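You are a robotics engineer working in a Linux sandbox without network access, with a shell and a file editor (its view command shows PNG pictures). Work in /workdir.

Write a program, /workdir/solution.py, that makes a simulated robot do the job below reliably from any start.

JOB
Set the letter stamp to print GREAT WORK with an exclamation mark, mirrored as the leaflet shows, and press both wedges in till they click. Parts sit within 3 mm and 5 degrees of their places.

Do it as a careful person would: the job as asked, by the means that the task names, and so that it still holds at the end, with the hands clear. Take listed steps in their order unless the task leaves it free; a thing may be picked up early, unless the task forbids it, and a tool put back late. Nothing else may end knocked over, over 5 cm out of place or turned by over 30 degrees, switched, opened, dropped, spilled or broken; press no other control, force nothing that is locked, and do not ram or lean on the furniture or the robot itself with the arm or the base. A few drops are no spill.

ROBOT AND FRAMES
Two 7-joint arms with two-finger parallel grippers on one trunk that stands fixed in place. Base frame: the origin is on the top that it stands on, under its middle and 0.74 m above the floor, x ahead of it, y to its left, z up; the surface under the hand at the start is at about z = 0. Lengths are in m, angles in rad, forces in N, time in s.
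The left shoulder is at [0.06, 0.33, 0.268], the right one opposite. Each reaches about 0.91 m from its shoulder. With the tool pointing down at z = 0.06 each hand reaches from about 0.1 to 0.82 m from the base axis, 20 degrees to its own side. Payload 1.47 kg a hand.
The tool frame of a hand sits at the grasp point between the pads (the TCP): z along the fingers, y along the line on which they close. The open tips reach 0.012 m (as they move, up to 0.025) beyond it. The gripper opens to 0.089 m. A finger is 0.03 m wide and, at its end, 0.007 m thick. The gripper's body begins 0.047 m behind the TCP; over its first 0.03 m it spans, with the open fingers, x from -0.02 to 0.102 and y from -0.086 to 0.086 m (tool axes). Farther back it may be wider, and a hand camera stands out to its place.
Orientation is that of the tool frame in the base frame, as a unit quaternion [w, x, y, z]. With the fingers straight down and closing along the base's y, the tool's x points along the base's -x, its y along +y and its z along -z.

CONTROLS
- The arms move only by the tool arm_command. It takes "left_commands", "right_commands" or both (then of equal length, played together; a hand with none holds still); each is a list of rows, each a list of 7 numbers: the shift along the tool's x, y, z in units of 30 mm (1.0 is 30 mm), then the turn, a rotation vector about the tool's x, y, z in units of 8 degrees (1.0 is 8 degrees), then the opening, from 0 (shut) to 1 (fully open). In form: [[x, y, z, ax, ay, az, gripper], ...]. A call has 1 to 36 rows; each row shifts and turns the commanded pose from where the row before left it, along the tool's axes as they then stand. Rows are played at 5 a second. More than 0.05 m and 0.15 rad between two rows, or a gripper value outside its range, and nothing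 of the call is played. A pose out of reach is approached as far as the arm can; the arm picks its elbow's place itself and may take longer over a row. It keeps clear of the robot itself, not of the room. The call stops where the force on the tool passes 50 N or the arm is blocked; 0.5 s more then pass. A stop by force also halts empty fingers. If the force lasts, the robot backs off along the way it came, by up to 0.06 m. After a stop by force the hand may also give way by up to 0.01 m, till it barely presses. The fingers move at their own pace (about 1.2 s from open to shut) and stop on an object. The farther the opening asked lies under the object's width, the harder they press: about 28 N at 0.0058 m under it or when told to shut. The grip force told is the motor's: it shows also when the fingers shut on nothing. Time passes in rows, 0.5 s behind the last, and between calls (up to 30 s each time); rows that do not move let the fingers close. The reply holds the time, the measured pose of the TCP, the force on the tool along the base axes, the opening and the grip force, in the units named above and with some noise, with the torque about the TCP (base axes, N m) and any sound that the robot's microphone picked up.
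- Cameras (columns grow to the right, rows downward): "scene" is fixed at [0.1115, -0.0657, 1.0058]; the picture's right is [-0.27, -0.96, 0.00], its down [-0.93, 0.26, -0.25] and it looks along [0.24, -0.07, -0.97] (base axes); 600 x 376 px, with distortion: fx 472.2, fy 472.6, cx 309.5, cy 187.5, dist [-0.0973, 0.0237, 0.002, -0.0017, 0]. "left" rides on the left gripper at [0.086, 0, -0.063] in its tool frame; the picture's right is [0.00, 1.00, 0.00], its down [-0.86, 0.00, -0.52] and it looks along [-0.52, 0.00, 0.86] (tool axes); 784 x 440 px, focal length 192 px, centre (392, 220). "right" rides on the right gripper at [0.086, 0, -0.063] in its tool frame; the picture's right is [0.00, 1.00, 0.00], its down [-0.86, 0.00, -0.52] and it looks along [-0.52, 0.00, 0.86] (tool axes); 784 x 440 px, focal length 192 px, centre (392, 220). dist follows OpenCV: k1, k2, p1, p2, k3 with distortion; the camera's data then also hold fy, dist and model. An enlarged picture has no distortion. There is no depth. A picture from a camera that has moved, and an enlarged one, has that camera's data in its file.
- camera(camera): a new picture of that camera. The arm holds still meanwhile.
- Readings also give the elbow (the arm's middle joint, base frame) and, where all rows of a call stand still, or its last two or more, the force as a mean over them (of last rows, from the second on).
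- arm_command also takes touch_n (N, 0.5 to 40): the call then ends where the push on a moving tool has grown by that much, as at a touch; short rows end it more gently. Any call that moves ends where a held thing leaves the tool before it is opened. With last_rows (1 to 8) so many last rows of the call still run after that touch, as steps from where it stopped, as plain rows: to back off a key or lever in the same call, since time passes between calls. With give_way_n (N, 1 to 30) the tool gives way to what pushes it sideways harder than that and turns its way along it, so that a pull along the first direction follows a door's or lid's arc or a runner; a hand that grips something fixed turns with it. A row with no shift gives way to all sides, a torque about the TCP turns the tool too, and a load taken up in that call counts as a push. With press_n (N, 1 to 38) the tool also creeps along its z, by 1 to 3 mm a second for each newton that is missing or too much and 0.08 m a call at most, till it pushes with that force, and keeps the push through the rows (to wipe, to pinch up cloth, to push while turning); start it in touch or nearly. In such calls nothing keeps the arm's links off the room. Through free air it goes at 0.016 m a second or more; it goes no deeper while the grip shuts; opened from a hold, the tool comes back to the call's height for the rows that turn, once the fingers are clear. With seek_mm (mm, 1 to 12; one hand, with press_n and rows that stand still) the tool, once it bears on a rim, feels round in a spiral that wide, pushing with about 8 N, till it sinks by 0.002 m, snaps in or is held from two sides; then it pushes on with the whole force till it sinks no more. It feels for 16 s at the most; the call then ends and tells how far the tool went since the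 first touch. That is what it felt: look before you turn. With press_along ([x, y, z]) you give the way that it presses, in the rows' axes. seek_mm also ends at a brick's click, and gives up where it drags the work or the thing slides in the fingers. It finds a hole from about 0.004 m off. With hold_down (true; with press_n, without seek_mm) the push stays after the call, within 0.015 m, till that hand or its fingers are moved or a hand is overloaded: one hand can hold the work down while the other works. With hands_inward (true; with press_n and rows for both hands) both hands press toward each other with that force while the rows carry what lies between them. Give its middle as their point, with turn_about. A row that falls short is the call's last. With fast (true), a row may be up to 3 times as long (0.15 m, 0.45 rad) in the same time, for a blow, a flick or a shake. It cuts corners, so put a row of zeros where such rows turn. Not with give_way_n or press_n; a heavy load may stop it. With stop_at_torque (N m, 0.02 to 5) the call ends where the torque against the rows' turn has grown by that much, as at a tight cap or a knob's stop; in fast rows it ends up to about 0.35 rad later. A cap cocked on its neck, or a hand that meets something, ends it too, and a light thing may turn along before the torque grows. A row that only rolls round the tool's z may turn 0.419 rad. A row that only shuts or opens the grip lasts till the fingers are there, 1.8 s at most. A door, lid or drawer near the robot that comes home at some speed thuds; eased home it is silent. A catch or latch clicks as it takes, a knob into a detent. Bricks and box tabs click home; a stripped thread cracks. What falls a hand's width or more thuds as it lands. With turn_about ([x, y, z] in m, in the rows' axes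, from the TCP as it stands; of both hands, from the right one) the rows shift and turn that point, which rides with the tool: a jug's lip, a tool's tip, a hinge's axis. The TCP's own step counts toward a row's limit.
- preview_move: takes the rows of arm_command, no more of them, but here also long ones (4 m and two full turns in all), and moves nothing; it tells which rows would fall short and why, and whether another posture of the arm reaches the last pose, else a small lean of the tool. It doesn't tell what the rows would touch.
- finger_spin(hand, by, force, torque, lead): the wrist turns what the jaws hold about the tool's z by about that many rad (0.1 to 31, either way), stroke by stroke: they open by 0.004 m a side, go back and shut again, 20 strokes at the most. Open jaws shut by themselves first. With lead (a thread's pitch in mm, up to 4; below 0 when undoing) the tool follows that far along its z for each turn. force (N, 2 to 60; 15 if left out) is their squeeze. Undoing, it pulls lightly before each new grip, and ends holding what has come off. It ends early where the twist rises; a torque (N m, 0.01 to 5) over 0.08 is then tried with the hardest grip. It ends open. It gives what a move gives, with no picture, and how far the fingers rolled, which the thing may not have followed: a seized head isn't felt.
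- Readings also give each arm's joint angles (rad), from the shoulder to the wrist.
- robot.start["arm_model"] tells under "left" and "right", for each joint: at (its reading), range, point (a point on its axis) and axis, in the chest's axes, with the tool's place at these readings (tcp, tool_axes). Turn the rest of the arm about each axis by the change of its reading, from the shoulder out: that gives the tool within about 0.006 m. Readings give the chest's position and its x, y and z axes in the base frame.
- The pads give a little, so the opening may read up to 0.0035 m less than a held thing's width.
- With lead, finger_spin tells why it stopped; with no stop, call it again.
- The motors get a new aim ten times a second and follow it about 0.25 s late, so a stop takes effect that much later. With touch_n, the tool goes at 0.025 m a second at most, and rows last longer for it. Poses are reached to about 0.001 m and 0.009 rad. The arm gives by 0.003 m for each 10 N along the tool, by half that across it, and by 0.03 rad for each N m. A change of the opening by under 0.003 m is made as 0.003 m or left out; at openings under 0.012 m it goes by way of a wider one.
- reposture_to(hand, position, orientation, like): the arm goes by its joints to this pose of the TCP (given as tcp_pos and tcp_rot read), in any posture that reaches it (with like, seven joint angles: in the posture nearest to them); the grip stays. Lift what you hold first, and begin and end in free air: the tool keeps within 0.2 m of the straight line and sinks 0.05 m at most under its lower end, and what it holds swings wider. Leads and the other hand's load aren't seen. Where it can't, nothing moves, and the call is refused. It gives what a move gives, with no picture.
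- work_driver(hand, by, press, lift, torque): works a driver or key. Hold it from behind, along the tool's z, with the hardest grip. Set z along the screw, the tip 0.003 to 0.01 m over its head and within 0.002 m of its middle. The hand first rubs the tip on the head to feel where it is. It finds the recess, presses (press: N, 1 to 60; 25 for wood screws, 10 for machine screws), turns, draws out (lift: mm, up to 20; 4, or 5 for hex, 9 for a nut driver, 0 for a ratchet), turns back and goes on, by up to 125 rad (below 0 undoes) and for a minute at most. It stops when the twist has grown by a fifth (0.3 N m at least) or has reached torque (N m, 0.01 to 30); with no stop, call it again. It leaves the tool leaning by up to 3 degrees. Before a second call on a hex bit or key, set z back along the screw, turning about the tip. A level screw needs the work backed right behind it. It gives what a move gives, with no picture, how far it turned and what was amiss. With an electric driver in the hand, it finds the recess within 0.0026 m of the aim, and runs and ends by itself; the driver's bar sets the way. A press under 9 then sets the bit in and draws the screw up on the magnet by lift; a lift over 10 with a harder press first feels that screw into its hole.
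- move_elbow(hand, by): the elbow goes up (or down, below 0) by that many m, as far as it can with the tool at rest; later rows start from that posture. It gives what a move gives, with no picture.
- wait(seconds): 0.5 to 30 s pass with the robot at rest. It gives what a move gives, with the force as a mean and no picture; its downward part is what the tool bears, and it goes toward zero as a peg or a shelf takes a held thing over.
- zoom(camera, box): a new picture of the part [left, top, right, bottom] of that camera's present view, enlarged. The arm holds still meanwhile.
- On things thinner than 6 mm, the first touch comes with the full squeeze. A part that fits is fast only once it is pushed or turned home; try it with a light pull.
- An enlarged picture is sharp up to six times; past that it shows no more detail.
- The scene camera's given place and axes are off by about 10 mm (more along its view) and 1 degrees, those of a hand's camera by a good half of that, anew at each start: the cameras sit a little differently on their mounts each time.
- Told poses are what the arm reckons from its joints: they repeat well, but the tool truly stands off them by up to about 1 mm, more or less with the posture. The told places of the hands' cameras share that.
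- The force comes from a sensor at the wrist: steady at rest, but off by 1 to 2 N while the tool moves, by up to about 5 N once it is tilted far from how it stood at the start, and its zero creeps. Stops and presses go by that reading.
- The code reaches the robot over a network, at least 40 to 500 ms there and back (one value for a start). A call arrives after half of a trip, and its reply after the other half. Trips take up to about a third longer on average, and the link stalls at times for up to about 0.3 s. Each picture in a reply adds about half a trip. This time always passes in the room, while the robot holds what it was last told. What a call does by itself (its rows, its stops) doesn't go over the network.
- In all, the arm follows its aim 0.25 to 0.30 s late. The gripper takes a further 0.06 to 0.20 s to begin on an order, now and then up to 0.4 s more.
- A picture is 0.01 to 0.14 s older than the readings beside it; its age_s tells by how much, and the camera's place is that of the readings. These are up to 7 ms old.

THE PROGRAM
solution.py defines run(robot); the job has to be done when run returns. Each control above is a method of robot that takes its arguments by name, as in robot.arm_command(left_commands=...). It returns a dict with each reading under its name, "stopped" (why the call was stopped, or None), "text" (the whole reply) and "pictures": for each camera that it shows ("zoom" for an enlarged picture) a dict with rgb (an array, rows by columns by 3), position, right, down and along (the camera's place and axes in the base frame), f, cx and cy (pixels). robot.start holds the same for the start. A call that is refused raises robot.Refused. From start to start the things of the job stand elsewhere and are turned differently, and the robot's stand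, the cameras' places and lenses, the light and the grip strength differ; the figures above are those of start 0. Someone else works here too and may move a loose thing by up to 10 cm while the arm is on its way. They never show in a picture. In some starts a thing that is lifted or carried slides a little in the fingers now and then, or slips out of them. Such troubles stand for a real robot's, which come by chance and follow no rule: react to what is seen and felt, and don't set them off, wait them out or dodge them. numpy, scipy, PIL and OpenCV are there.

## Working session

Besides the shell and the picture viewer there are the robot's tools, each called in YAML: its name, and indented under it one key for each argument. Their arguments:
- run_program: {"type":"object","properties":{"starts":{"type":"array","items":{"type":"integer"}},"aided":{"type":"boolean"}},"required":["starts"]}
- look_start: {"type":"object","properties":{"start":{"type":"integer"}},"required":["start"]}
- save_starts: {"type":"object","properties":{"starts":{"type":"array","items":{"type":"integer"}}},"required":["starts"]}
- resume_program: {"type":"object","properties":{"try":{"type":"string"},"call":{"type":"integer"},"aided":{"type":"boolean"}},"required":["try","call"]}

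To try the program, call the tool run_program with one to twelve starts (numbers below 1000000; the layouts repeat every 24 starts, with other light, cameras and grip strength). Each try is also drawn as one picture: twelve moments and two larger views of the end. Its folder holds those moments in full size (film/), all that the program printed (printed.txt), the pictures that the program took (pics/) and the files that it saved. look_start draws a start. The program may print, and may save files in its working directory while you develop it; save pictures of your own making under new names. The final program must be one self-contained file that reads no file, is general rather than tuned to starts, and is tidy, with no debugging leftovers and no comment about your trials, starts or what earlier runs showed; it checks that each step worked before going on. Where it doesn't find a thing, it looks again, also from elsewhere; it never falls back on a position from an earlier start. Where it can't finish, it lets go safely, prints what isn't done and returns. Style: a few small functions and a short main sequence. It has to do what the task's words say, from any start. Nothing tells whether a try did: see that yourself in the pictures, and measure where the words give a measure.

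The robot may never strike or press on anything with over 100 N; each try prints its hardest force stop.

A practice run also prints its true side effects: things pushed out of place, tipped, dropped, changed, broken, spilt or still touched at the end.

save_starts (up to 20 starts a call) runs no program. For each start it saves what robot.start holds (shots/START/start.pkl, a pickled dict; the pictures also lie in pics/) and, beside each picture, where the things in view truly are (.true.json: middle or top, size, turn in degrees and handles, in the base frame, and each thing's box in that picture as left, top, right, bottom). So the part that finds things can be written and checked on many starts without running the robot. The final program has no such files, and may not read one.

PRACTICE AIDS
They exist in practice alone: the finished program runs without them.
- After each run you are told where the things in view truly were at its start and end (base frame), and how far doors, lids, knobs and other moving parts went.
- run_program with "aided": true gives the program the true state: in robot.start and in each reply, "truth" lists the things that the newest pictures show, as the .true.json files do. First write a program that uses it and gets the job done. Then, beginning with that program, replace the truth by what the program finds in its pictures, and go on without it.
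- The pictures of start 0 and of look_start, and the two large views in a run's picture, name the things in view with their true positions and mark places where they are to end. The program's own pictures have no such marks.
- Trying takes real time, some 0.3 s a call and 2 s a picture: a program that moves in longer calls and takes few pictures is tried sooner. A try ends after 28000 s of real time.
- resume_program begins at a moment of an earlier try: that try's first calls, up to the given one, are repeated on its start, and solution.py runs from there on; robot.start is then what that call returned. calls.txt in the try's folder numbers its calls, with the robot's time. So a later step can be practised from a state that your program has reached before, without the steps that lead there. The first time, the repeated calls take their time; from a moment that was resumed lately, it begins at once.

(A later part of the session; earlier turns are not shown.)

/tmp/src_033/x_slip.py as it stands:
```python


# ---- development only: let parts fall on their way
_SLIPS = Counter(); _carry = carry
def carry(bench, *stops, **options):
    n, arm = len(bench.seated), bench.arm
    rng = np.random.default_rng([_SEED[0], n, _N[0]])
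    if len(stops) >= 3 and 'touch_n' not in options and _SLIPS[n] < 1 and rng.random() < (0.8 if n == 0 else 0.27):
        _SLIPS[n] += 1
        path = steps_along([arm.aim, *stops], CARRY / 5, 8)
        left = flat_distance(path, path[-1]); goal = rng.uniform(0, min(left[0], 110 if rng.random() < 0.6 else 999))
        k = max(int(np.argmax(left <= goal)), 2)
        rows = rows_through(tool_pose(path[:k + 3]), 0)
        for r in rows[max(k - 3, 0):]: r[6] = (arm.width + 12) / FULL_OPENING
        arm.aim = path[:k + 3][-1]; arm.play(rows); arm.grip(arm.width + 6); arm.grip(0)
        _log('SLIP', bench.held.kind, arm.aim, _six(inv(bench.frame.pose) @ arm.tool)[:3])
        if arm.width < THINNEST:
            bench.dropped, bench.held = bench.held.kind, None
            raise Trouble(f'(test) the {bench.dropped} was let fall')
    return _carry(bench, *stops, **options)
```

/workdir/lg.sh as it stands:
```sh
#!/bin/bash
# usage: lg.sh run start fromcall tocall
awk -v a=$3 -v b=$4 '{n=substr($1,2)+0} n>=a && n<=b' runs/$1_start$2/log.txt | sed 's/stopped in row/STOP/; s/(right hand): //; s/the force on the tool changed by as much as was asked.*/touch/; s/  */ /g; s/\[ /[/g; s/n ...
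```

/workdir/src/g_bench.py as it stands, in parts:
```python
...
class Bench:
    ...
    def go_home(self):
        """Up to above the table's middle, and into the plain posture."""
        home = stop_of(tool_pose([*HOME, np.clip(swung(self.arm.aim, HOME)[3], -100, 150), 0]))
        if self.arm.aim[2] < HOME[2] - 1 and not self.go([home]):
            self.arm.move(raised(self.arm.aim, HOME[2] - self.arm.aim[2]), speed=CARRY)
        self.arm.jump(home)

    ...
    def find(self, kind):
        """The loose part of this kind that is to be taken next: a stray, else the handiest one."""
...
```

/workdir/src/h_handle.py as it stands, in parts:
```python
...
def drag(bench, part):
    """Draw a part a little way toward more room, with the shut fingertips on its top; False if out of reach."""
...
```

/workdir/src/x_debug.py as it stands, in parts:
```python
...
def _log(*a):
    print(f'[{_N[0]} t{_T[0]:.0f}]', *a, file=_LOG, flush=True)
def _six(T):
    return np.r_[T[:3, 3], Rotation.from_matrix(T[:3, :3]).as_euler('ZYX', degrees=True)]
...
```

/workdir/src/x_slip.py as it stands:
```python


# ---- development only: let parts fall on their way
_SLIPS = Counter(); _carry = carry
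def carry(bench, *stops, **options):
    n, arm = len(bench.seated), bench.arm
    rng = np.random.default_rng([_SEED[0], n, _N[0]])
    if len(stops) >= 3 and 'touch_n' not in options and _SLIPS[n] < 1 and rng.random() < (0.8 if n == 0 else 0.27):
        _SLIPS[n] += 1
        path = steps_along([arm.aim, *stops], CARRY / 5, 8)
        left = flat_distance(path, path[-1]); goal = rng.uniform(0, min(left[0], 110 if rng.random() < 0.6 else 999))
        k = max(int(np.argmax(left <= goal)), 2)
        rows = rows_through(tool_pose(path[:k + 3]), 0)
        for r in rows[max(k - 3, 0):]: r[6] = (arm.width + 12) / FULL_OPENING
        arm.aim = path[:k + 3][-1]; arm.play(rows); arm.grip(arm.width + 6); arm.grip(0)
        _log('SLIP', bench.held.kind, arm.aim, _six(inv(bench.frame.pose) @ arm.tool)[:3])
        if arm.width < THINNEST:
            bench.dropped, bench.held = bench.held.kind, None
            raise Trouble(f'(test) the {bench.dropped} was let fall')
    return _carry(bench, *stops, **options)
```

```bash
cd /workdir && ./lg.sh 035 97 20 176 200 | grep -v '  zoom\|repo\|recognise\|  plan\|oblong' | awk '/>> pick/{f=1} f' | grep -v "best_fit bar \(7\|35\)" | head -130
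```

```text
[66 t194] >> pick bar
[66 t194] plan 2 0.0s None 
[66 t194] >> fetch bar
[66 t194] >> pick bar
[66 t194] plan 18 0.0s None 
[66 t194] plan 288 0.0s None 
[66 t194] >> fetch !
[66 t194] >> pick !
[67 t194] plan 36 0.3s [376.63 -17.47 26.9 32.05 -0. ] [338.88 -105.82]
[68 t198] arm_ 12 [376.7 -17.3 77.3 32.16 -0.14] w28.0 F [-0.4 -0.1 -0.1] M [0.04 -0.06 0. ] 
[69 t198] >> take !
[70 t200] arm_ 1 [376.7 -17.4 59.7 33.1 -0.03] w28.0 F [-0.3 0.2 -0.1] M [-0.01 -0.04 0. ] 
[71 t202] arm_ 7 {'touch_n': 8} [376.2 -17.9 26.6 33.1 -0.03] w28.0 F [0. 0.1 0.1] M [0.01 0. 0. ] 
[72 t204] arm_ 2 [376.1 -17.9 26.6 33.1 -0.03] w14.8 F [0.1 0.1 0.1] M [0. 0.01 -0.01] 
[73 t205] arm_ 3 [376.2 -18.1 77. 33.1 -0.03] w14.8 F [-0.3 0.4 -0.5] M [-0.06 -0.04 -0.01] 
[73 t205] >> put_down
[74 t205] plan 564 0.2s [389.64 -128. 26.6 30. -0.03] [380.93 -54.57]
[75 t207] arm_ 6 [390. -128.2 86.4 30.27 -0.03] w14.8 F [-0.1 0.2 0. ] M [-0.01 -0.01 -0.01] 
[76 t208] arm_ 5 [390.1 -128.2 40.3 30.27 -0.03] w14.8 F [-0.2 0. -0.1] M [0.02 -0.03 0. ] 
[77 t210] arm_ 7 {'touch_n': 4} [390.5 -127.9 26.4 30.27 -0. ] w14.8 F [-0.9 -0.5 2.6] M [-0.02 -0.01 -0.01] 
[78 t212] arm_ 2 [389.7 -127.5 25.3 30.13 -0. ] w30.8 F [-0.2 -0.1 0. ] M [0.03 -0.03 -0.01] 
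[79 t213] arm_ 3 [389.2 -128.4 75.2 30.13 -0. ] w30.8 F [0. 0. -0.2] M [0.01 0. -0.01] 
[80 t213] plan 1 0.0s [320. -150. 280. 33.2 -0. ] [366.43 -135.33]
[81 t215] arm_ 7 [319.4 -150.3 279.5 33.35 0.07] w30.8 F [-0.3 0.1 -0.1] M [0. -0.04 -0.01] 
[82 t216] >> pick bar
[82 t216] plan 2 0.0s None 
[82 t216] >> fetch bar
[82 t216] >> pick bar
[82 t216] plan 18 0.0s None 
[82 t216] plan 288 0.0s None 
[82 t216] >> fetch !
[82 t216] >> pick !
[83 t216] plan 36 0.1s [390.85 -127.69 26.9 30.27 -0. ] [343.62 -142.56]
[84 t218] arm_ 6 [390.7 -128.2 77.4 30.16 -0.06] w28.0 F [0. 0.3 0. ] M [-0.04 -0.01 -0.01] 
[85 t218] >> take !
[86 t220] arm_ 1 [392.1 -127.9 59. 29.66 0.28] w28.0 F [-0.3 -0.1 -0.4] M [0.03 -0.04 -0.01] 
[87 t222] arm_ 7 {'touch_n': 8} [391.9 -127.6 26.6 29.66 0.28] w28.0 F [0.1 0.1 -0.1] M [-0.01 0.01 -0.01] 
[88 t224] arm_ 2 [392. -127.5 26.7 29.66 0.11] w14.8 F [-0.3 -0.1 0.4] M [0.03 -0.04 -0.01] 
[89 t225] arm_ 3 [392.1 -127.3 77.1 29.66 0.11] w14.8 F [0. 0.3 0. ] M [-0.03 -0.01 -0.02] 
[89 t225] >> put_down
[90 t225] plan 564 0.2s [240.11 -7.73 26.7 30. 0.11] [341.29 -87.6 ]
[91 t228] arm_ 9 [239.2 -7.5 87. 30.27 0.11] w14.8 F [-0.1 -0.1 -0.2] M [0.03 -0.01 0. ] 
[92 t229] arm_ 5 [240.3 -8. 41.1 30.27 0.11] w14.8 F [0.1 0.2 -0.2] M [-0.01 0.02 0. ] 
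[93 t232] arm_ 7 {'touch_n': 4} [240.1 -7.9 26.7 30.27 0.11] w14.8 F [-0.2 0.2 0.2] M [-0.02 -0.03 0. ] STOP 7 touch
[94 t233] arm_ 2 [240.1 -7.9 26.7 30.27 0.11] w14.8 F [-0.3 0. 0.3] M [0.01 -0.04 -0.01] 
[95 t234] arm_ 2 [240.1 -7.9 26.7 30.27 0.11] w30.8 F [-0.2 0.2 0.1] M [-0.01 -0.03 0. ] 
[96 t236] arm_ 3 [240.4 -7.8 77.1 30.27 -0. ] w30.8 F [-0.2 0. -0.1] M [0.02 -0.03 -0.01] 
[97 t236] plan 1 0.0s [320. -150. 280. 4.18 0. ] [266.73 -55.27]
[98 t238] arm_ 7 [319.3 -151.1 280.2 3.9 0.11] w30.8 F [0. 0.1 -0.2] M [0. 0. -0.01] 
[99 t238] >> pick bar
[99 t238] plan 2 0.0s None 
[99 t238] >> fetch bar
[99 t238] >> pick bar
[99 t238] plan 18 0.0s None 
[99 t238] plan 288 0.0s None 
[99 t238] >> drag bar
[100 t238] plan 36 0.2s [432.82 -101.8 38.7 180. -0. ] [357.61 -133.93]
[101 t240] arm_ 2 [319.7 -150. 279.9 4.01 0.11] w0.0 F [-0.2 0.3 -0.3] M [-0.03 -0.02 -0.01] 
[102 t246] arm_ 24 [432.9 -101.6 88. 180. -0.11] w0.0 F [-0.2 0.1 -0.2] M [0. -0.03 0. ] 
[103 t251] arm_ 25 {'touch_n': 5} [432.9 -101.7 40.6 180. 0. ] w0.0 F [-0.2 -0.1 0.8] M [0. 0. -0.02] STOP 22 touch
[104 t253] arm_ 8 {'press_n': 6} [404. -83. 40.6 180. 0.34] w0.0 F [1.2 -0.4 5.2] M [0. -0.08 0.01] 
[105 t254] arm_ 3 [402.7 -84.3 87.8 180. 0.34] w0.0 F [-0.1 0. -0.2] M [0.01 -0.01 -0.01] 
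[106 t254] plan 24 0.2s [404.07 -110.88 145.96 -90. -0. ] [404.02 -92.29]
[107 t262] arm_ 36 [402.8 -112.3 141.3 -89.84 0.24] w0.0 F [0. 0. -0.2] M [0.02 0.01 -0.01] 
[108 t263] arm_ 1 [402.9 -112.4 141.2 -89.84 0.24] w0.0 F [-0.2 0.1 -0.1] M [0. -0.03 -0.01] 
[110 t263] plan 24 0.1s [431.88 -82.93 145.95 0. -0. ] [413.34 -101.57]
[111 t266] arm_ 13 [430.5 -84.4 140.9 0.23 0.46] w0.0 F [-0.2 0.2 -0.1] M [-0.01 -0.03 -0.01] 
[113 t266] plan 24 0.1s [403.94 -55.12 145.96 90. -0. ] [422.57 -73.66]
[114 t270] arm_ 13 [402.6 -56.1 141.3 90.16 0.32] w0.0 F [0. -0.1 -0.2] M [0.02 0.01 -0.01] 
[116 t270] plan 24 0.1s [376.55 -78.2 145.96 170. -0. ] [394.81 -62.81]
[117 t273] arm_ 13 [375.5 -79.9 141.3 170.36 -0.46] w0.0 F [-0.2 0.2 0.1] M [-0.01 -0.02 -0.01] 
[118 t273] best_fit bar 152 [417.43 -81.81 6.76 -83.6 -0.22 -3.59] moved [10.12 -27.48 -0.14 6.4 -0.22 -3.59] q0.35 TRUE line bar [417. -81. 8.] yaw 97.0 tilt 90
[118 t273] best_fit bar 27 [417.63 -81.84 6.49 -83.46 -0.44 88.95] moved [24.05 0.21 -0.25 0.13 -0.23 92.54] q0.49 TRUE line bar [417. -81. 8.] yaw 97.0 tilt 90
[118 t273] best_fit bar 12 [417.84 -81.78 6.61 -83.55 -0.35 91.31] moved [-0.04 0.13 -0.22 -0.09 -0.08 2.36] q0.47 TRUE line bar [417. -81. 8.] yaw 97.0 tilt 90
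[118 t273] FALLEN 16.0s 4 ('Thing', 'bar', ([417.84, -81.78, 7.75, -83.54, 0. , 90. ]), np.float64(15.500000000000025)) TRUE line bar [417. -81. 8.] yaw 97.0 tilt 90
[119 t273] plan 1 0.0s [320. -150. 280. 150. -0.] [357.7 -102.14]
[120 t290] arm_ 7 [319.7 -152.6 275.3 150.2 -0.52] w0.0 F [0. 0.1 0.1] M [0.01 0.01 -0.01] 
[121 t291] >> pick bar
[121 t291] >> fetch bar
[121 t291] >> pick bar
[122 t291] plan 18 0.3s [419.56 -97.01 30.71 -83.54 22. ] [353.19 -132.34]
[123 t298] arm_ 30 [419.2 -97.5 79.9 -83.62 21.98] w28.0 F [0.4 0.5 0.4] M [-0.08 0.06 0.02] 
[124 t298] >> take bar
[125 t300] arm_ 1 [419.6 -97.6 62. -83.43 22.06] w28.0 F [0.3 0.4 0.2] M [-0.04 0.05 0.01] 
[126 t302] arm_ 7 {'touch_n': 8} [419.4 -97.9 30.7 -83.43 22.06] w28.0 F [0.4 0.5 0.4] M [-0.07 0.05 0.02] 
[127 t304] arm_ 2 [419.4 -97.9 30.8 -83.43 22.06] w14.0 F [0. 0.4 0.9] M [0.06 0.07 0.06] 
[128 t305] arm_ 3 [419.5 -98.3 81. -83.56 21.97] w14.0 F [0.4 0.2 -0.7] M [-0.03 0.06 0.01] 
[128 t305] >> put_down
[129 t305] plan 1104 0.2s [336.95 82.21 84.66 -0. -67.94] [392.08 -37.82]
[130 t310] arm_ 18 [337.5 81.9 145.2 -0.5 -67.67] w14.0 F [0.6 0.8 -1.3] M [-0.03 -0.02 -0.12] 
[131 t312] arm_ 5 [337.3 81.9 98.9 0.51 -67.98] w14.0 F [0.7 1.2 -1. ] M [-0.05 0.04 -0.18] 
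[132 t314] arm_ 25 {'touch_n': 4} [337.2 82.7 86. 0.51 -68.08] w14.0 F [0.4 1.2 0.2] M [-0.05 0.02 -0.16] STOP 8 touch
[133 t315] arm_ 2 [337.2 82.7 86. 0.51 -67.98] w14.0 F [0.6 1.2 0.1] M [-0.03 0.03 -0.14] 
[134 t316] arm_ 2 [337.3 82.7 86. 0.51 -68.08] w30.5 F [0.8 1. 0. ] M [-0.04 0.04 -0.14] 
[135 t318] arm_ 5 [337.2 81.8 187.3 0.59 -67.98] w30.5 F [0.6 1.2 -0.1] M [-0.05 0.02 -0.18] 
[136 t318] plan 1 0.0s [320. -150. 280. -20.91 -0. ] [331.47 5.13]
[137 t321] arm_ 10 [318.1 -149.7 279.6 -21.56 0.23] w30.5 F [0.2 0. -0.1] M [0.01 0.03 -0.01] 
[138 t322] >> pick bar
[138 t322] >> fetch bar
[138 t322] >> pick bar
[139 t322] plan 36 0.2s [360.32 65.41 86.01 -89.81 22. ] [333.44 -78.2 ]
[140 t325] arm_ 12 [360.2 65.9 185.9 -89.73 21.92] w30.5 F [0.6 1.1 0.4] M [-0.12 0.06 0.01] 
[141 t325] >> take bar
[142 t327] arm_ 1 [360.2 63.5 175. -89.12 22.09] w30.5 F [0.3 0.5 0.4] M [-0.07 0.04 0.01] 
[143 t332] arm_ 18 {'touch_n': 8} [360.3 63.3 89.6 -89.14 22.01] w30.5 F [0.3 0. 0.8] M [-0.04 0.04 0.01] 
[144 t333] arm_ 2 [360. 63.3 89.7 -89.14 22.01] w16.0 F [0.2 0.3 0.4] M [-0.05 0.07 0.01] 
[145 t334] arm_ 3 [360.5 62.8 139.1 -89.14 22.01] w16.0 F [0.2 0.7 -0.6] M [-0.11 0.03 0. ] 
[145 t334] >> put_down
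[146 t334] preview right hand would fall short: row 5, 6, 7 (row 5: the arm would meet the other arm; short by 0.023 m and 0.401 rad; another posture of the arm reaches the last pose)
[147 t334] preview right hand would fall short: row 5, 6, 7, 8 (row 5: the arm would meet the other arm; short by 0.005 m and 0.14 rad; another posture of the arm reaches the last pose)
[148 t334] plan 1104 0.3s [402.6 142.21 24.65 0. -67.99] [374.22 89.89]
[149 t340] arm_ 18 [402.8 141.9 85.5 0.42 -67.98] w16.0 F [0.5 0.9 -0.9] M [-0.04 0.05 -0.13] 
[150 t341] arm_ 5 [402.8 141.4 39.7 0.34 -67.82] w16.0 F [0.3 1.1 -0.7] M [-0.04 0.04 -0.16] 
[151 t343] arm_ 7 {'touch_n': 4} [403.3 141.8 26.9 0.34 -67.98] w16.0 F [0.8 1.2 0.6] M [-0.06 0.04 -0.17] STOP 7 touch
[152 t344] arm_ 2 [403.3 141.8 26.9 0.34 -67.98] w16.0 F [0.6 0.9 0.3] M [-0.04 0.08 -0.12] 
[153 t346] arm_ 2 [403.3 141.8 26.9 0.34 -67.98] w31.9 F [0.6 1.1 0. ] M [-0.05 0.04 -0.15] 
[154 t347] arm_ 3 [403. 141.6 76.8 0.42 -67.82] w31.9 F [0.5 1.1 -0.2] M [-0.05 0. -0.16] 
[155 t347] plan 1 0.1s [320. -150. 280. -18.92 -0. ] [375.53 44.53]
[156 t350] arm_ 10 [317.2 -149.4 280. -19.45 -0.19] w31.9 F [-0.1 0.1 0. ] M [0. 0. -0.01] 
[157 t351] >> pick bar
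[158 t351] plan 2 0.1s [420.7 141.7 27.9 179.87 -0. ] [353.57 -52.77]
[159 t357] arm_ 27 [420.7 141.8 77.6 179.89 0. ] w29.1 F [0.3 0.5 -0.1] M [-0.06 0.04 0. ] 
[160 t357] >> take bar
[161 t359] arm_ 1 [422.5 141.5 59.3 180.34 0.11] w29.1 F [0. -0.1 0.4] M [0.02 0. -0.01] 
[162 t361] arm_ 7 {'touch_n': 8} [422.6 141.5 27.4 180.34 0.11] w29.1 F [-0.2 0.2 0. ] M [0. -0.02 0. ] 
[163 t363] arm_ 2 [422.5 141.2 27.1 180.34 0.11] w16.0 F [0.2 0.1 0.1] M [0.02 -0.02 0. ] 
[164 t364] arm_ 3 [422.8 141.2 77.5 180.34 0.11] w16.0 F [-0.1 0.2 -0.6] M [-0.01 -0.02 0. ] 
[164 t364] >> set_in_frame bar
[165 t364] plan 2 0.1s [285.46 -159.63 39.34 -90.25 0.11] [376.72 41.14]
[166 t372] arm_ 36 [285.6 -159.5 76.9 -90. -0. ] w16.0 F [-0.2 0.3 -0.9] M [-0.02 -0.04 0. ] 
```

View /workdir/runs/035_start97/film.png

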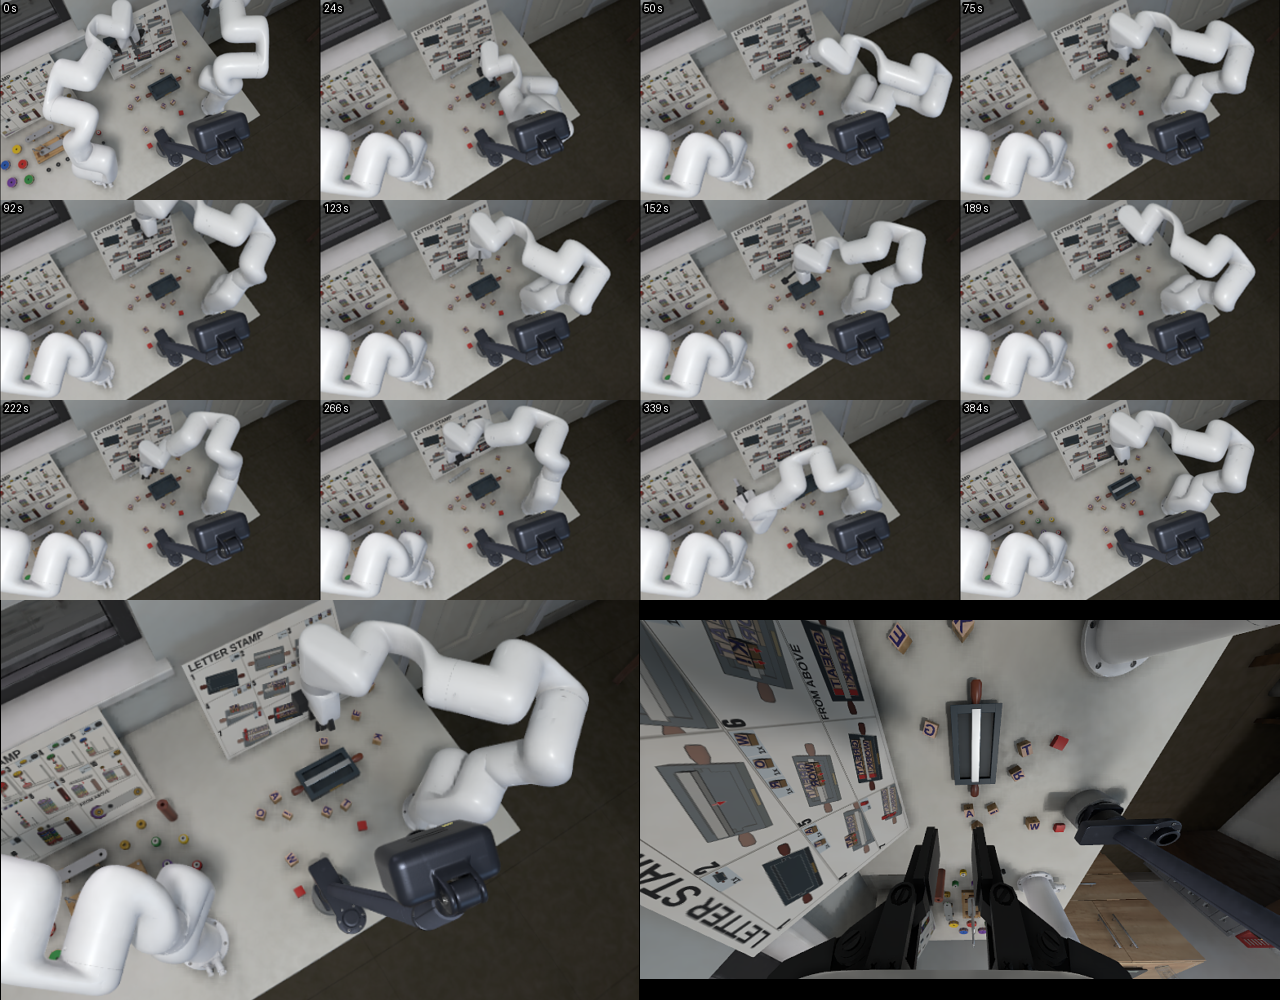

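```bash
cd /workdir && python3 mkres.py 116 0 bar 1 && ./mk.sh src/x_debug.py src/x_resume.py; sed -n 53,58p runs/033_start116/calls.txt; ./lg.sh 033 108 50 68 160 | grep -v oblong
```

```text
1582 solution.py
53 89.3 s arm_command
54 90.5 s arm_command
55 92.1 s arm_command
56 92.3 s preview_move
57 96.7 s arm_command
58 96.8 s zoom
[50 t94] arm_ 2 [396.3 -181.4 27. -119.9 -0.14] w16.0 F [0.5 0.6 0.4] M [0. 0.02 0.01] 
[51 t95] arm_ 3 [396.5 -181.5 77.7 -120. 0.06] w16.0 F [0.3 0.1 -0.8] M [-0.03 0.05 0. ] 
[51 t95] >> set_in_frame bar
[52 t95] plan 2 0.1s [284.49 -59.73 39.08 89.96 -0.14] [359.2 -140.85]
[53 t100] arm_ 19 [317.2 -95.5 77.3 27.54 -0.08] w28.4 F [0.5 0.4 0. ] M [-0.05 0.08 -0.01] 
[54 t101] arm_ 2 [317.2 -95.5 77.2 27.66 -0.08] w34.4 F [0.6 0.3 0. ] M [-0.04 0.08 -0.01] 
[55 t103] arm_ 2 [317.2 -95.5 77.2 27.66 -0.08] w0.0 F [0.5 0.3 -0.1] M [-0.04 0.06 0. ] 
[55 t103] SLIP bar [317.69 -95.78 77.32 27.7 -0.1 ] [35.62 32.74 66.07]
[55 t103] TROUBLE in set_in_frame (test) the bar was let fall
[56 t103] plan 24 0.1s [317.48 -125.41 148.77 -90. -0. ] [317.62 -105.66]
[57 t107] arm_ 16 [317. -125.2 149. -90.16 0.16] w0.0 F [0.4 0.3 -0.1] M [-0.05 0.05 -0.01] 
[59 t107] plan 24 0.1s [347.3 -95.98 148.77 0. -0. ] [327.42 -115.6 ]
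[60 t112] arm_ 13 [347.3 -95. 148.9 -0.23 0.23] w0.0 F [0.3 0.1 0. ] M [-0.02 0.03 0. ] 
[62 t112] plan 24 0.1s [317.9 -66.2 148.78 90. -0. ] [337.5 -86.05]
[63 t116] arm_ 13 [318.1 -65.6 148.7 89.92 0.08] w0.0 F [0.5 0. 0.1] M [-0.01 0.07 0. ] 
[65 t116] plan 24 0.1s [288.62 -90.44 148.77 170. -0. ] [308.14 -74.28]
[66 t120] arm_ 13 [288.5 -90.3 149. 170.13 0.23] w0.0 F [0.3 0.1 0.3] M [-0.02 0.04 0. ] 
[67 t120] best_fit bar 152 [344.69 -121.03 25.14 -25.81 15.28 -8.85] moved [10.01 -10.25 18.24 10.19 15.28 -8.85] q0.66 TRUE line bar [345. -121. 26.] yaw 154.0
[67 t120] best_fit bar 27 [344.67 -121.06 25.15 -25.83 15.3 -9.49] moved [23.99 -0.03 0.01 -0.02 0.02 -0.64] q0.67 TRUE line bar [345. -121. 26.] yaw 154.0 tilt
[67 t120] best_fit bar 12 [344.66 -121.06 25.15 -25.83 15.27 -9.5 ] moved [-0.02 -0. -0. 0. -0.02 -0.01] q0.66 TRUE line bar [345. -121. 26.] yaw 154.0 tilt 17
[67 t120] FALLEN 15.6s 4 ('Stray', 'bar', ([344.66, -121.06, 25.15, -25.83, 15.27, -9.5 ]), np.float64(32.05165796852453)) TRUE line bar [345. -121. 26.] yaw 15
[68 t120] plan 1 0.0s [320. -150. 280. 150. -0.] [299.08 -110.29]
```

resume_program:
  try: "033_start116"
  call: 57
  aided: true

```text
start 116: the program ran to its end; ended at 287 s after 107 calls; force stops 0; side effects: none; picture: runs/036_start116/film.png
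truly, at the start (base frame, m): line bar middle [0.403, -0.017, 0.007], turned -101.0 degrees; letter g block middle [0.335, -0.265, 0.014], turned -10.0 degrees; letter r block middle [0.395, -0.118, 0.014], turned 78.0 degrees; letter e block middle [0.183, -0.024, 0.014], turned 102.0 degrees; letter a block middle [0.384, 0.151, 0.014], turned 36.0 degrees; letter t block middle [0.122, 0.096, 0.014], turned 143.0 degrees; letter w block middle [0.366, -0.19, 0.014], turned -20.0 degrees; letter o block middle [0.22, 0.142, 0.014], turned -101.0 degrees; letter r block middle [0.157, -0.12, 0.014], turned -166.0 degrees; letter k block middle [0.165, -0.241, 0.014], turned 121.0 degrees; exclamation mark block middle [0.179, 0.059, 0.014], turned 162.0 degrees; locking wedge middle [0.309, 0.208, 0.007], turned 82.0 degrees; locking wedge middle [0.222, -0.221, 0.007], turned -1.0 degrees; letter stamp leaflet middle [0.556, -0.085, 0.133], turned -94.0 degrees; letter frame middle [0.285, -0.06, 0.012], turned -90.0 degrees; wooden grip middle [0.395, 0.355, 0.048], turned -90.0 degrees
truly, at the end (base frame, m): line bar middle [0.285, -0.06, 0.019], turned -90.0 degrees; letter g block middle [0.335, -0.265, 0.014], turned -10.0 degrees; letter r block middle [0.395, -0.118, 0.014], turned 78.0 degrees; letter e block middle [0.183, -0.024, 0.014], turned 102.0 degrees; letter a block middle [0.384, 0.151, 0.014], turned 36.0 degrees; letter t block middle [0.122, 0.096, 0.014], turned 143.0 degrees; letter w block middle [0.366, -0.19, 0.014], turned -20.0 degrees; letter o block middle [0.22, 0.142, 0.014], turned -101.0 degrees; letter r block middle [0.157, -0.12, 0.014], turned -166.0 degrees; letter k block middle [0.165, -0.241, 0.014], turned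 121.0 degrees; exclamation mark block middle [0.179, 0.059, 0.014], turned 162.0 degrees; locking wedge middle [0.309, 0.208, 0.007], turned 82.0 degrees; locking wedge middle [0.222, -0.221, 0.007], turned -1.0 degrees; letter frame middle [0.285, -0.06, 0.012], turned -90.0 degrees; letter stamp leaflet middle [0.556, -0.085, 0.133], turned -94.0 degrees; roller frame middle [0.29, 0.58, 0.068], turned -90.0 degrees
Stopped: enough. Not set: G, R, E, A, T, W, O, R, K, !, wedge, wedge.
calls 107 t 286.7 real 542
```

```bash
cd /workdir && ./lg.sh 036 116 1 176 170 | grep -v '  zoom\|repo\|recognise\|oblong' | awk '/FALLEN/{f=1} f' | grep -v "best_fit bar \(7\|35\)" | head -60;  python3 mkres.py 108 0 bar 1 && ./mk.sh src/x_debug.py src/x_resume.py
```

```text
[53 t177] FALLEN 15.6s 4 ('Stray', 'bar', ([343.37, -40.91, 25.42, -160.11, -15.83, -6.94]), np.float64(32.323718865165006)) TRUE line bar [344. -40. 27.] yaw 20.0 tilt 1
[54 t177] plan 24 0.2s [343.27 -68.76 145.71 -90. -0. ] [286.08 -59.49]
[55 t200] arm_ 34 [343.8 -68.4 145.8 -90. 0.08] w0.0 F [0. -0.1 0.3] M [0.01 0. 0.01] 
[57 t200] plan 24 0.1s [371.24 -41.01 145.73 -0. -0. ] [352.59 -59.51]
[58 t203] arm_ 13 [371.4 -41. 145.5 -0.23 0.11] w0.0 F [-0.1 -0.2 0.4] M [0.02 -0.01 0.02] 
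[60 t203] plan 24 0.1s [343.47 -13.08 145.71 90. -0. ] [361.98 -31.7 ]
[61 t206] arm_ 13 [343.8 -13.2 145.5 89.84 -0. ] w0.0 F [0.2 -0.2 0.4] M [0.02 0.04 0.01] 
[63 t206] plan 24 0.1s [315.97 -35.97 145.71 170. -0. ] [334.31 -20.71]
[64 t210] arm_ 13 [316.5 -36. 145.8 170.13 -0.02] w0.0 F [-0.2 0. 0.3] M [-0.02 -0.02 0.01] 
[65 t210] best_fit bar 152 [343.16 -40.6 25.26 -160.32 -15.72 -5.95] moved [-5.09 8.8 18.36 13.68 -15.72 -5.95] q0.50 TRUE line bar [344. -40. 27.] yaw 20.0 tilt 17
[65 t210] best_fit bar 27 [343.17 -40.56 25.25 -160.31 -15.72 -6.65] moved [23.97 -0.03 -0.01 0.01 -0. -0.69] q0.50 TRUE line bar [344. -40. 27.] yaw 20.0 tilt 17
[65 t210] best_fit bar 12 [343.18 -40.55 25.25 -160.3 -15.73 -6.67] moved [-0.01 -0. 0.01 0.01 -0.01 -0.02] q0.50 TRUE line bar [344. -40. 27.] yaw 20.0 tilt 17
[65 t210] FALLEN 15.9s 4 ('Stray', 'bar', ([343.18, -40.55, 25.25, -160.3 , -15.73, -6.67]), np.float64(32.153144123725454)) TRUE line bar [344. -40. 27.] yaw 20.0 tilt 1
[66 t210] plan 1 0.1s [320. -150. 280. 150. -0.] [317.31 -73.98]
[67 t227] arm_ 7 [320.2 -150. 280.1 150.2 -0.11] w0.0 F [0.2 -0.1 0.1] M [0.01 0.02 0. ] 
[68 t228] >> fetch bar
[69 t228] plan 288 0.2s [351.2 -37.68 47.68 19.7 20. ] [330.4 -112.56]
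[70 t232] arm_ 18 [351.5 -37.4 98. 19.87 20.24] w35.9 F [-0.2 -0.3 0.4] M [0.04 -0.05 -0.02] 
[70 t232] >> take bar
[71 t233] arm_ 1 [351. -38. 79.5 19.99 20.23] w35.9 F [-0.1 -0.2 0. ] M [0.02 -0.02 -0.01] 
[72 t235] arm_ 7 {'touch_n': 8} [351.4 -37.3 47.7 19.53 20.23] w35.9 F [-0.2 -0.4 0.1] M [0.05 -0.04 -0.01] 
[73 t237] arm_ 2 [351.6 -37.3 47.9 19.53 20.23] w16.5 F [0.2 -0.2 0.7] M [-0.02 -0.01 0.02] 
[74 t238] arm_ 3 [351. -37.5 97.7 19.53 20.23] w16.5 F [0.3 -0.3 -0.5] M [0.03 0.02 -0.02] 
[74 t238] >> put_down
[75 t238] plan 216 0.2s [362.2 60.93 31.15 -30. 4.49] [354.87 -4.81]
[76 t241] arm_ 9 [363.4 61. 90.8 -30.04 4.31] w16.5 F [0. 0.2 -0.2] M [-0.06 0. 0.01] 
[77 t242] arm_ 5 [361.8 61. 45.2 -29.93 4.31] w16.5 F [0. -0.1 -0.7] M [0. 0.01 0.01] 
[78 t245] arm_ 8 {'touch_n': 4} [362.7 61.3 29.5 -30.04 4.31] w16.5 F [0.1 -0.4 0.3] M [0.03 -0.02 0. ] STOP 8 touch
[79 t246] arm_ 2 [362.7 61.3 29.5 -30.04 4.31] w16.5 F [0.1 -0.2 0.2] M [-0.02 -0.05 0. ] 
[80 t247] arm_ 2 [362. 60.6 29.5 -30.04 4.31] w32.4 F [-0.1 -0.2 0.3] M [0.01 -0.01 0.01] 
[81 t248] arm_ 3 [362. 60.4 79.5 -30.05 4.28] w32.4 F [0.7 0.1 0.4] M [-0.03 0.1 0.01] 
[82 t248] plan 1 0.1s [320. -150. 280. -47.62 -0. ] [348.47 -9.13]
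[83 t251] arm_ 10 [320.2 -150.3 280.3 -47.65 0.26] w32.4 F [0. 0.1 -0.2] M [-0.02 -0.01 0.01] 
[84 t252] >> pick bar
[85 t252] plan 2 0.1s [360.6 62.59 27.9 149.95 -0. ] [333.53 -79.14]
[86 t258] arm_ 27 [360.1 63.3 77. 149.87 0.06] w29.2 F [-0.1 0.2 0.5] M [-0.04 -0.01 0.01] 
[87 t258] >> take bar
[88 t260] arm_ 1 [360. 63.1 59.1 149.84 0.03] w29.2 F [0. 0.2 0.3] M [-0.04 0. 0.01] 
[89 t262] arm_ 7 {'touch_n': 8} [359.4 63. 27.1 149.84 0.03] w29.2 F [0.2 -0.2 0.5] M [0.01 0.03 0.01] 
[90 t264] arm_ 2 [359.3 62.8 26.8 149.84 0.06] w15.9 F [0.2 0. 0.4] M [0. 0.05 0.01] 
[91 t265] arm_ 3 [359.4 63.1 77.6 149.84 0.03] w15.9 F [0.1 -0.2 -0.5] M [0.02 0.02 0. ] 
[91 t265] >> set_in_frame bar
[92 t265] plan 2 0.1s [284.89 -59.54 39.11 89.65 0.06] [334.69 22. ]
[93 t268] arm_ 9 [284.1 -60. 76.3 89.68 0.16] w15.9 F [-0.2 -0.2 -0.2] M [0.01 -0.02 0.01] 
[94 t268] best_fit frame 1 [284.76 -60.19 11.08 -90.33 0. 0. ] moved [0.39 -0.13 -0.28 0.02 0. 0. ] q0.55 TRUE letter frame [285. -60. 12.] yaw -90.0 tilt 0
[94 t268] told-aim [-0.77 -0.68 1.04 -0.03 -0.11 -0.03]
[95 t268] best_fit bar 1 [284.51 -60.87 55.67 -90.56 0.24 0.01] moved [0.27 0.09 -0.43 -0.25 0.36 -0.02] q0.77 TRUE line bar [284. -61. 56.] yaw -90.0 tilt 0
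[96 t271] arm_ 5 {'touch_n': 5} [284.7 -60.1 52.4 89.68 0.32] w15.9 F [-0.1 -0.1 -0.7] M [0.01 -0.01 0.01] 
[97 t272] arm_ 12 {'touch_n': 5} [284.8 -59.7 50.2 89.68 0.32] w15.9 F [-0.2 -0.3 1.1] M [-0.08 0. 0.01] STOP 4 touch
[98 t273] arm_ 2 [284.8 -59.7 50.2 89.68 0.32] w15.9 F [-0.2 0.1 1.4] M [-0.11 -0.02 0.01] 
[99 t275] arm_ 9 {'touch_n': 5} [284.9 -59.8 49.1 89.68 0.89] w15.9 F [-0.1 -0.3 -0.4] M [0.04 -0.02 0.01] STOP 5 touch
[100 t276] arm_ 2 [285. -59.7 49.2 90.16 0.57] w15.9 F [0.1 -0.2 0.3] M [0. 0. 0.01] 
[101 t281] arm_ 2 {'press_n': 8, 'seek_mm': 3} [284.5 -60.1 37.9 90. -2.03] w15.9 F [0.9 0.7 -0.7] M [-0.01 0.03 -0.01] STOP 2 it sank and bears again, or is held from tw
[102 t282] arm_ 2 [284.5 -60.2 37.8 90. -2.03] w24.3 F [0.3 0.3 0.3] M [-0.06 0.05 0.01] 
[103 t283] arm_ 3 [284.4 -59.9 88.5 90. -2.11] w24.3 F [0.2 -0.2 0.6] M [0.02 0.02 0. ] 
[103 t283] >> is_in_place bar
[104 t283] best_fit bar 3 [284.68 -62.15 19.15 -90.14 2.25 0.09] moved [1.96 -0.07 0.22 0.19 2.25 0.09] q0.54 TRUE line bar [285. -60. 19.] yaw -90.0 tilt 0
[105 t283] plan 1 0.0s [320. -150. 280. 74.45 -0. ] [296.33 -90.07]
[106 t286] arm_ 7 [320.6 -149.9 280.1 74.73 0.18] w24.3 F [0.2 -0.2 0.4] M [0.01 0.03 0.01] 
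1582 solution.py
```

resume_program:
  try: "033_start108"
  call: 57
  aided: true

```text
start 108: the program ran to its end; ended at 322 s after 107 calls; force stops 0; side effects: none; picture: runs/037_start108/film.png
truly, at the start (base frame, m): line bar middle [0.397, -0.181, 0.007], turned 60.0 degrees; letter g block middle [0.292, -0.201, 0.014], turned -169.0 degrees; letter r block middle [0.36, 0.031, 0.014], turned 44.0 degrees; letter e block middle [0.095, -0.08, 0.014], turned -50.0 degrees; letter a block middle [0.169, -0.305, 0.014], turned 20.0 degrees; letter t block middle [0.404, 0.176, 0.014], turned -39.0 degrees; letter w block middle [0.125, 0.173, 0.014], turned 26.0 degrees; letter o block middle [0.297, 0.095, 0.014], turned 137.0 degrees; letter r block middle [0.1, -0.142, 0.014], turned 77.0 degrees; letter k block middle [0.157, -0.161, 0.014], turned 119.0 degrees; exclamation mark block middle [0.147, -0.045, 0.014], turned 73.0 degrees; locking wedge middle [0.239, 0.086, 0.007], turned -116.0 degrees; locking wedge middle [0.32, -0.265, 0.007], turned 62.0 degrees; letter stamp leaflet middle [0.566, -0.077, 0.133], turned -90.0 degrees; letter frame middle [0.285, -0.06, 0.012], turned -90.0 degrees
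truly, at the end (base frame, m): line bar middle [0.285, -0.059, 0.019], turned -90.0 degrees; letter g block middle [0.292, -0.201, 0.014], turned -169.0 degrees; letter r block middle [0.36, 0.031, 0.014], turned 44.0 degrees; letter e block middle [0.095, -0.08, 0.014], turned -50.0 degrees; letter a block middle [0.169, -0.305, 0.014], turned 20.0 degrees; letter t block middle [0.404, 0.176, 0.014], turned -39.0 degrees; letter w block middle [0.125, 0.173, 0.014], turned 26.0 degrees; letter o block middle [0.297, 0.095, 0.014], turned 137.0 degrees; letter r block middle [0.1, -0.142, 0.014], turned 77.0 degrees; letter k block middle [0.157, -0.161, 0.014], turned 119.0 degrees; exclamation mark block middle [0.147, -0.045, 0.014], turned 73.0 degrees; locking wedge middle [0.239, 0.086, 0.007], turned -116.0 degrees; locking wedge middle [0.32, -0.265, 0.007], turned 62.0 degrees; letter frame middle [0.285, -0.06, 0.012], turned -90.0 degrees; letter stamp leaflet middle [0.566, -0.077, 0.133], turned -90.0 degrees; roller frame middle [0.29, 0.58, 0.068], turned -90.0 degrees
Stopped: enough. Not set: G, R, E, A, T, W, O, R, K, !, wedge, wedge.
calls 107 t 321.4 real 541
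```

```bash
cd /workdir && cat > src/x_drag.py <<'E'


# ---- development only: drag some parts before they are set
_install2 = install
def install(bench, slot):
    n = len(bench.seated)
    if n in (2, 6, 10, 11):
        part = bench.find(slot.kind); bench.go_home(); bench.loose.remove(part)
        _log('DRAG', part.kind, _six(part.pose), drag(bench, part))
    _install2(bench, slot)
E
./mk.sh src/x_debug.py src/x_slip.py src/x_drag.py
```

```text
1598 solution.py
```

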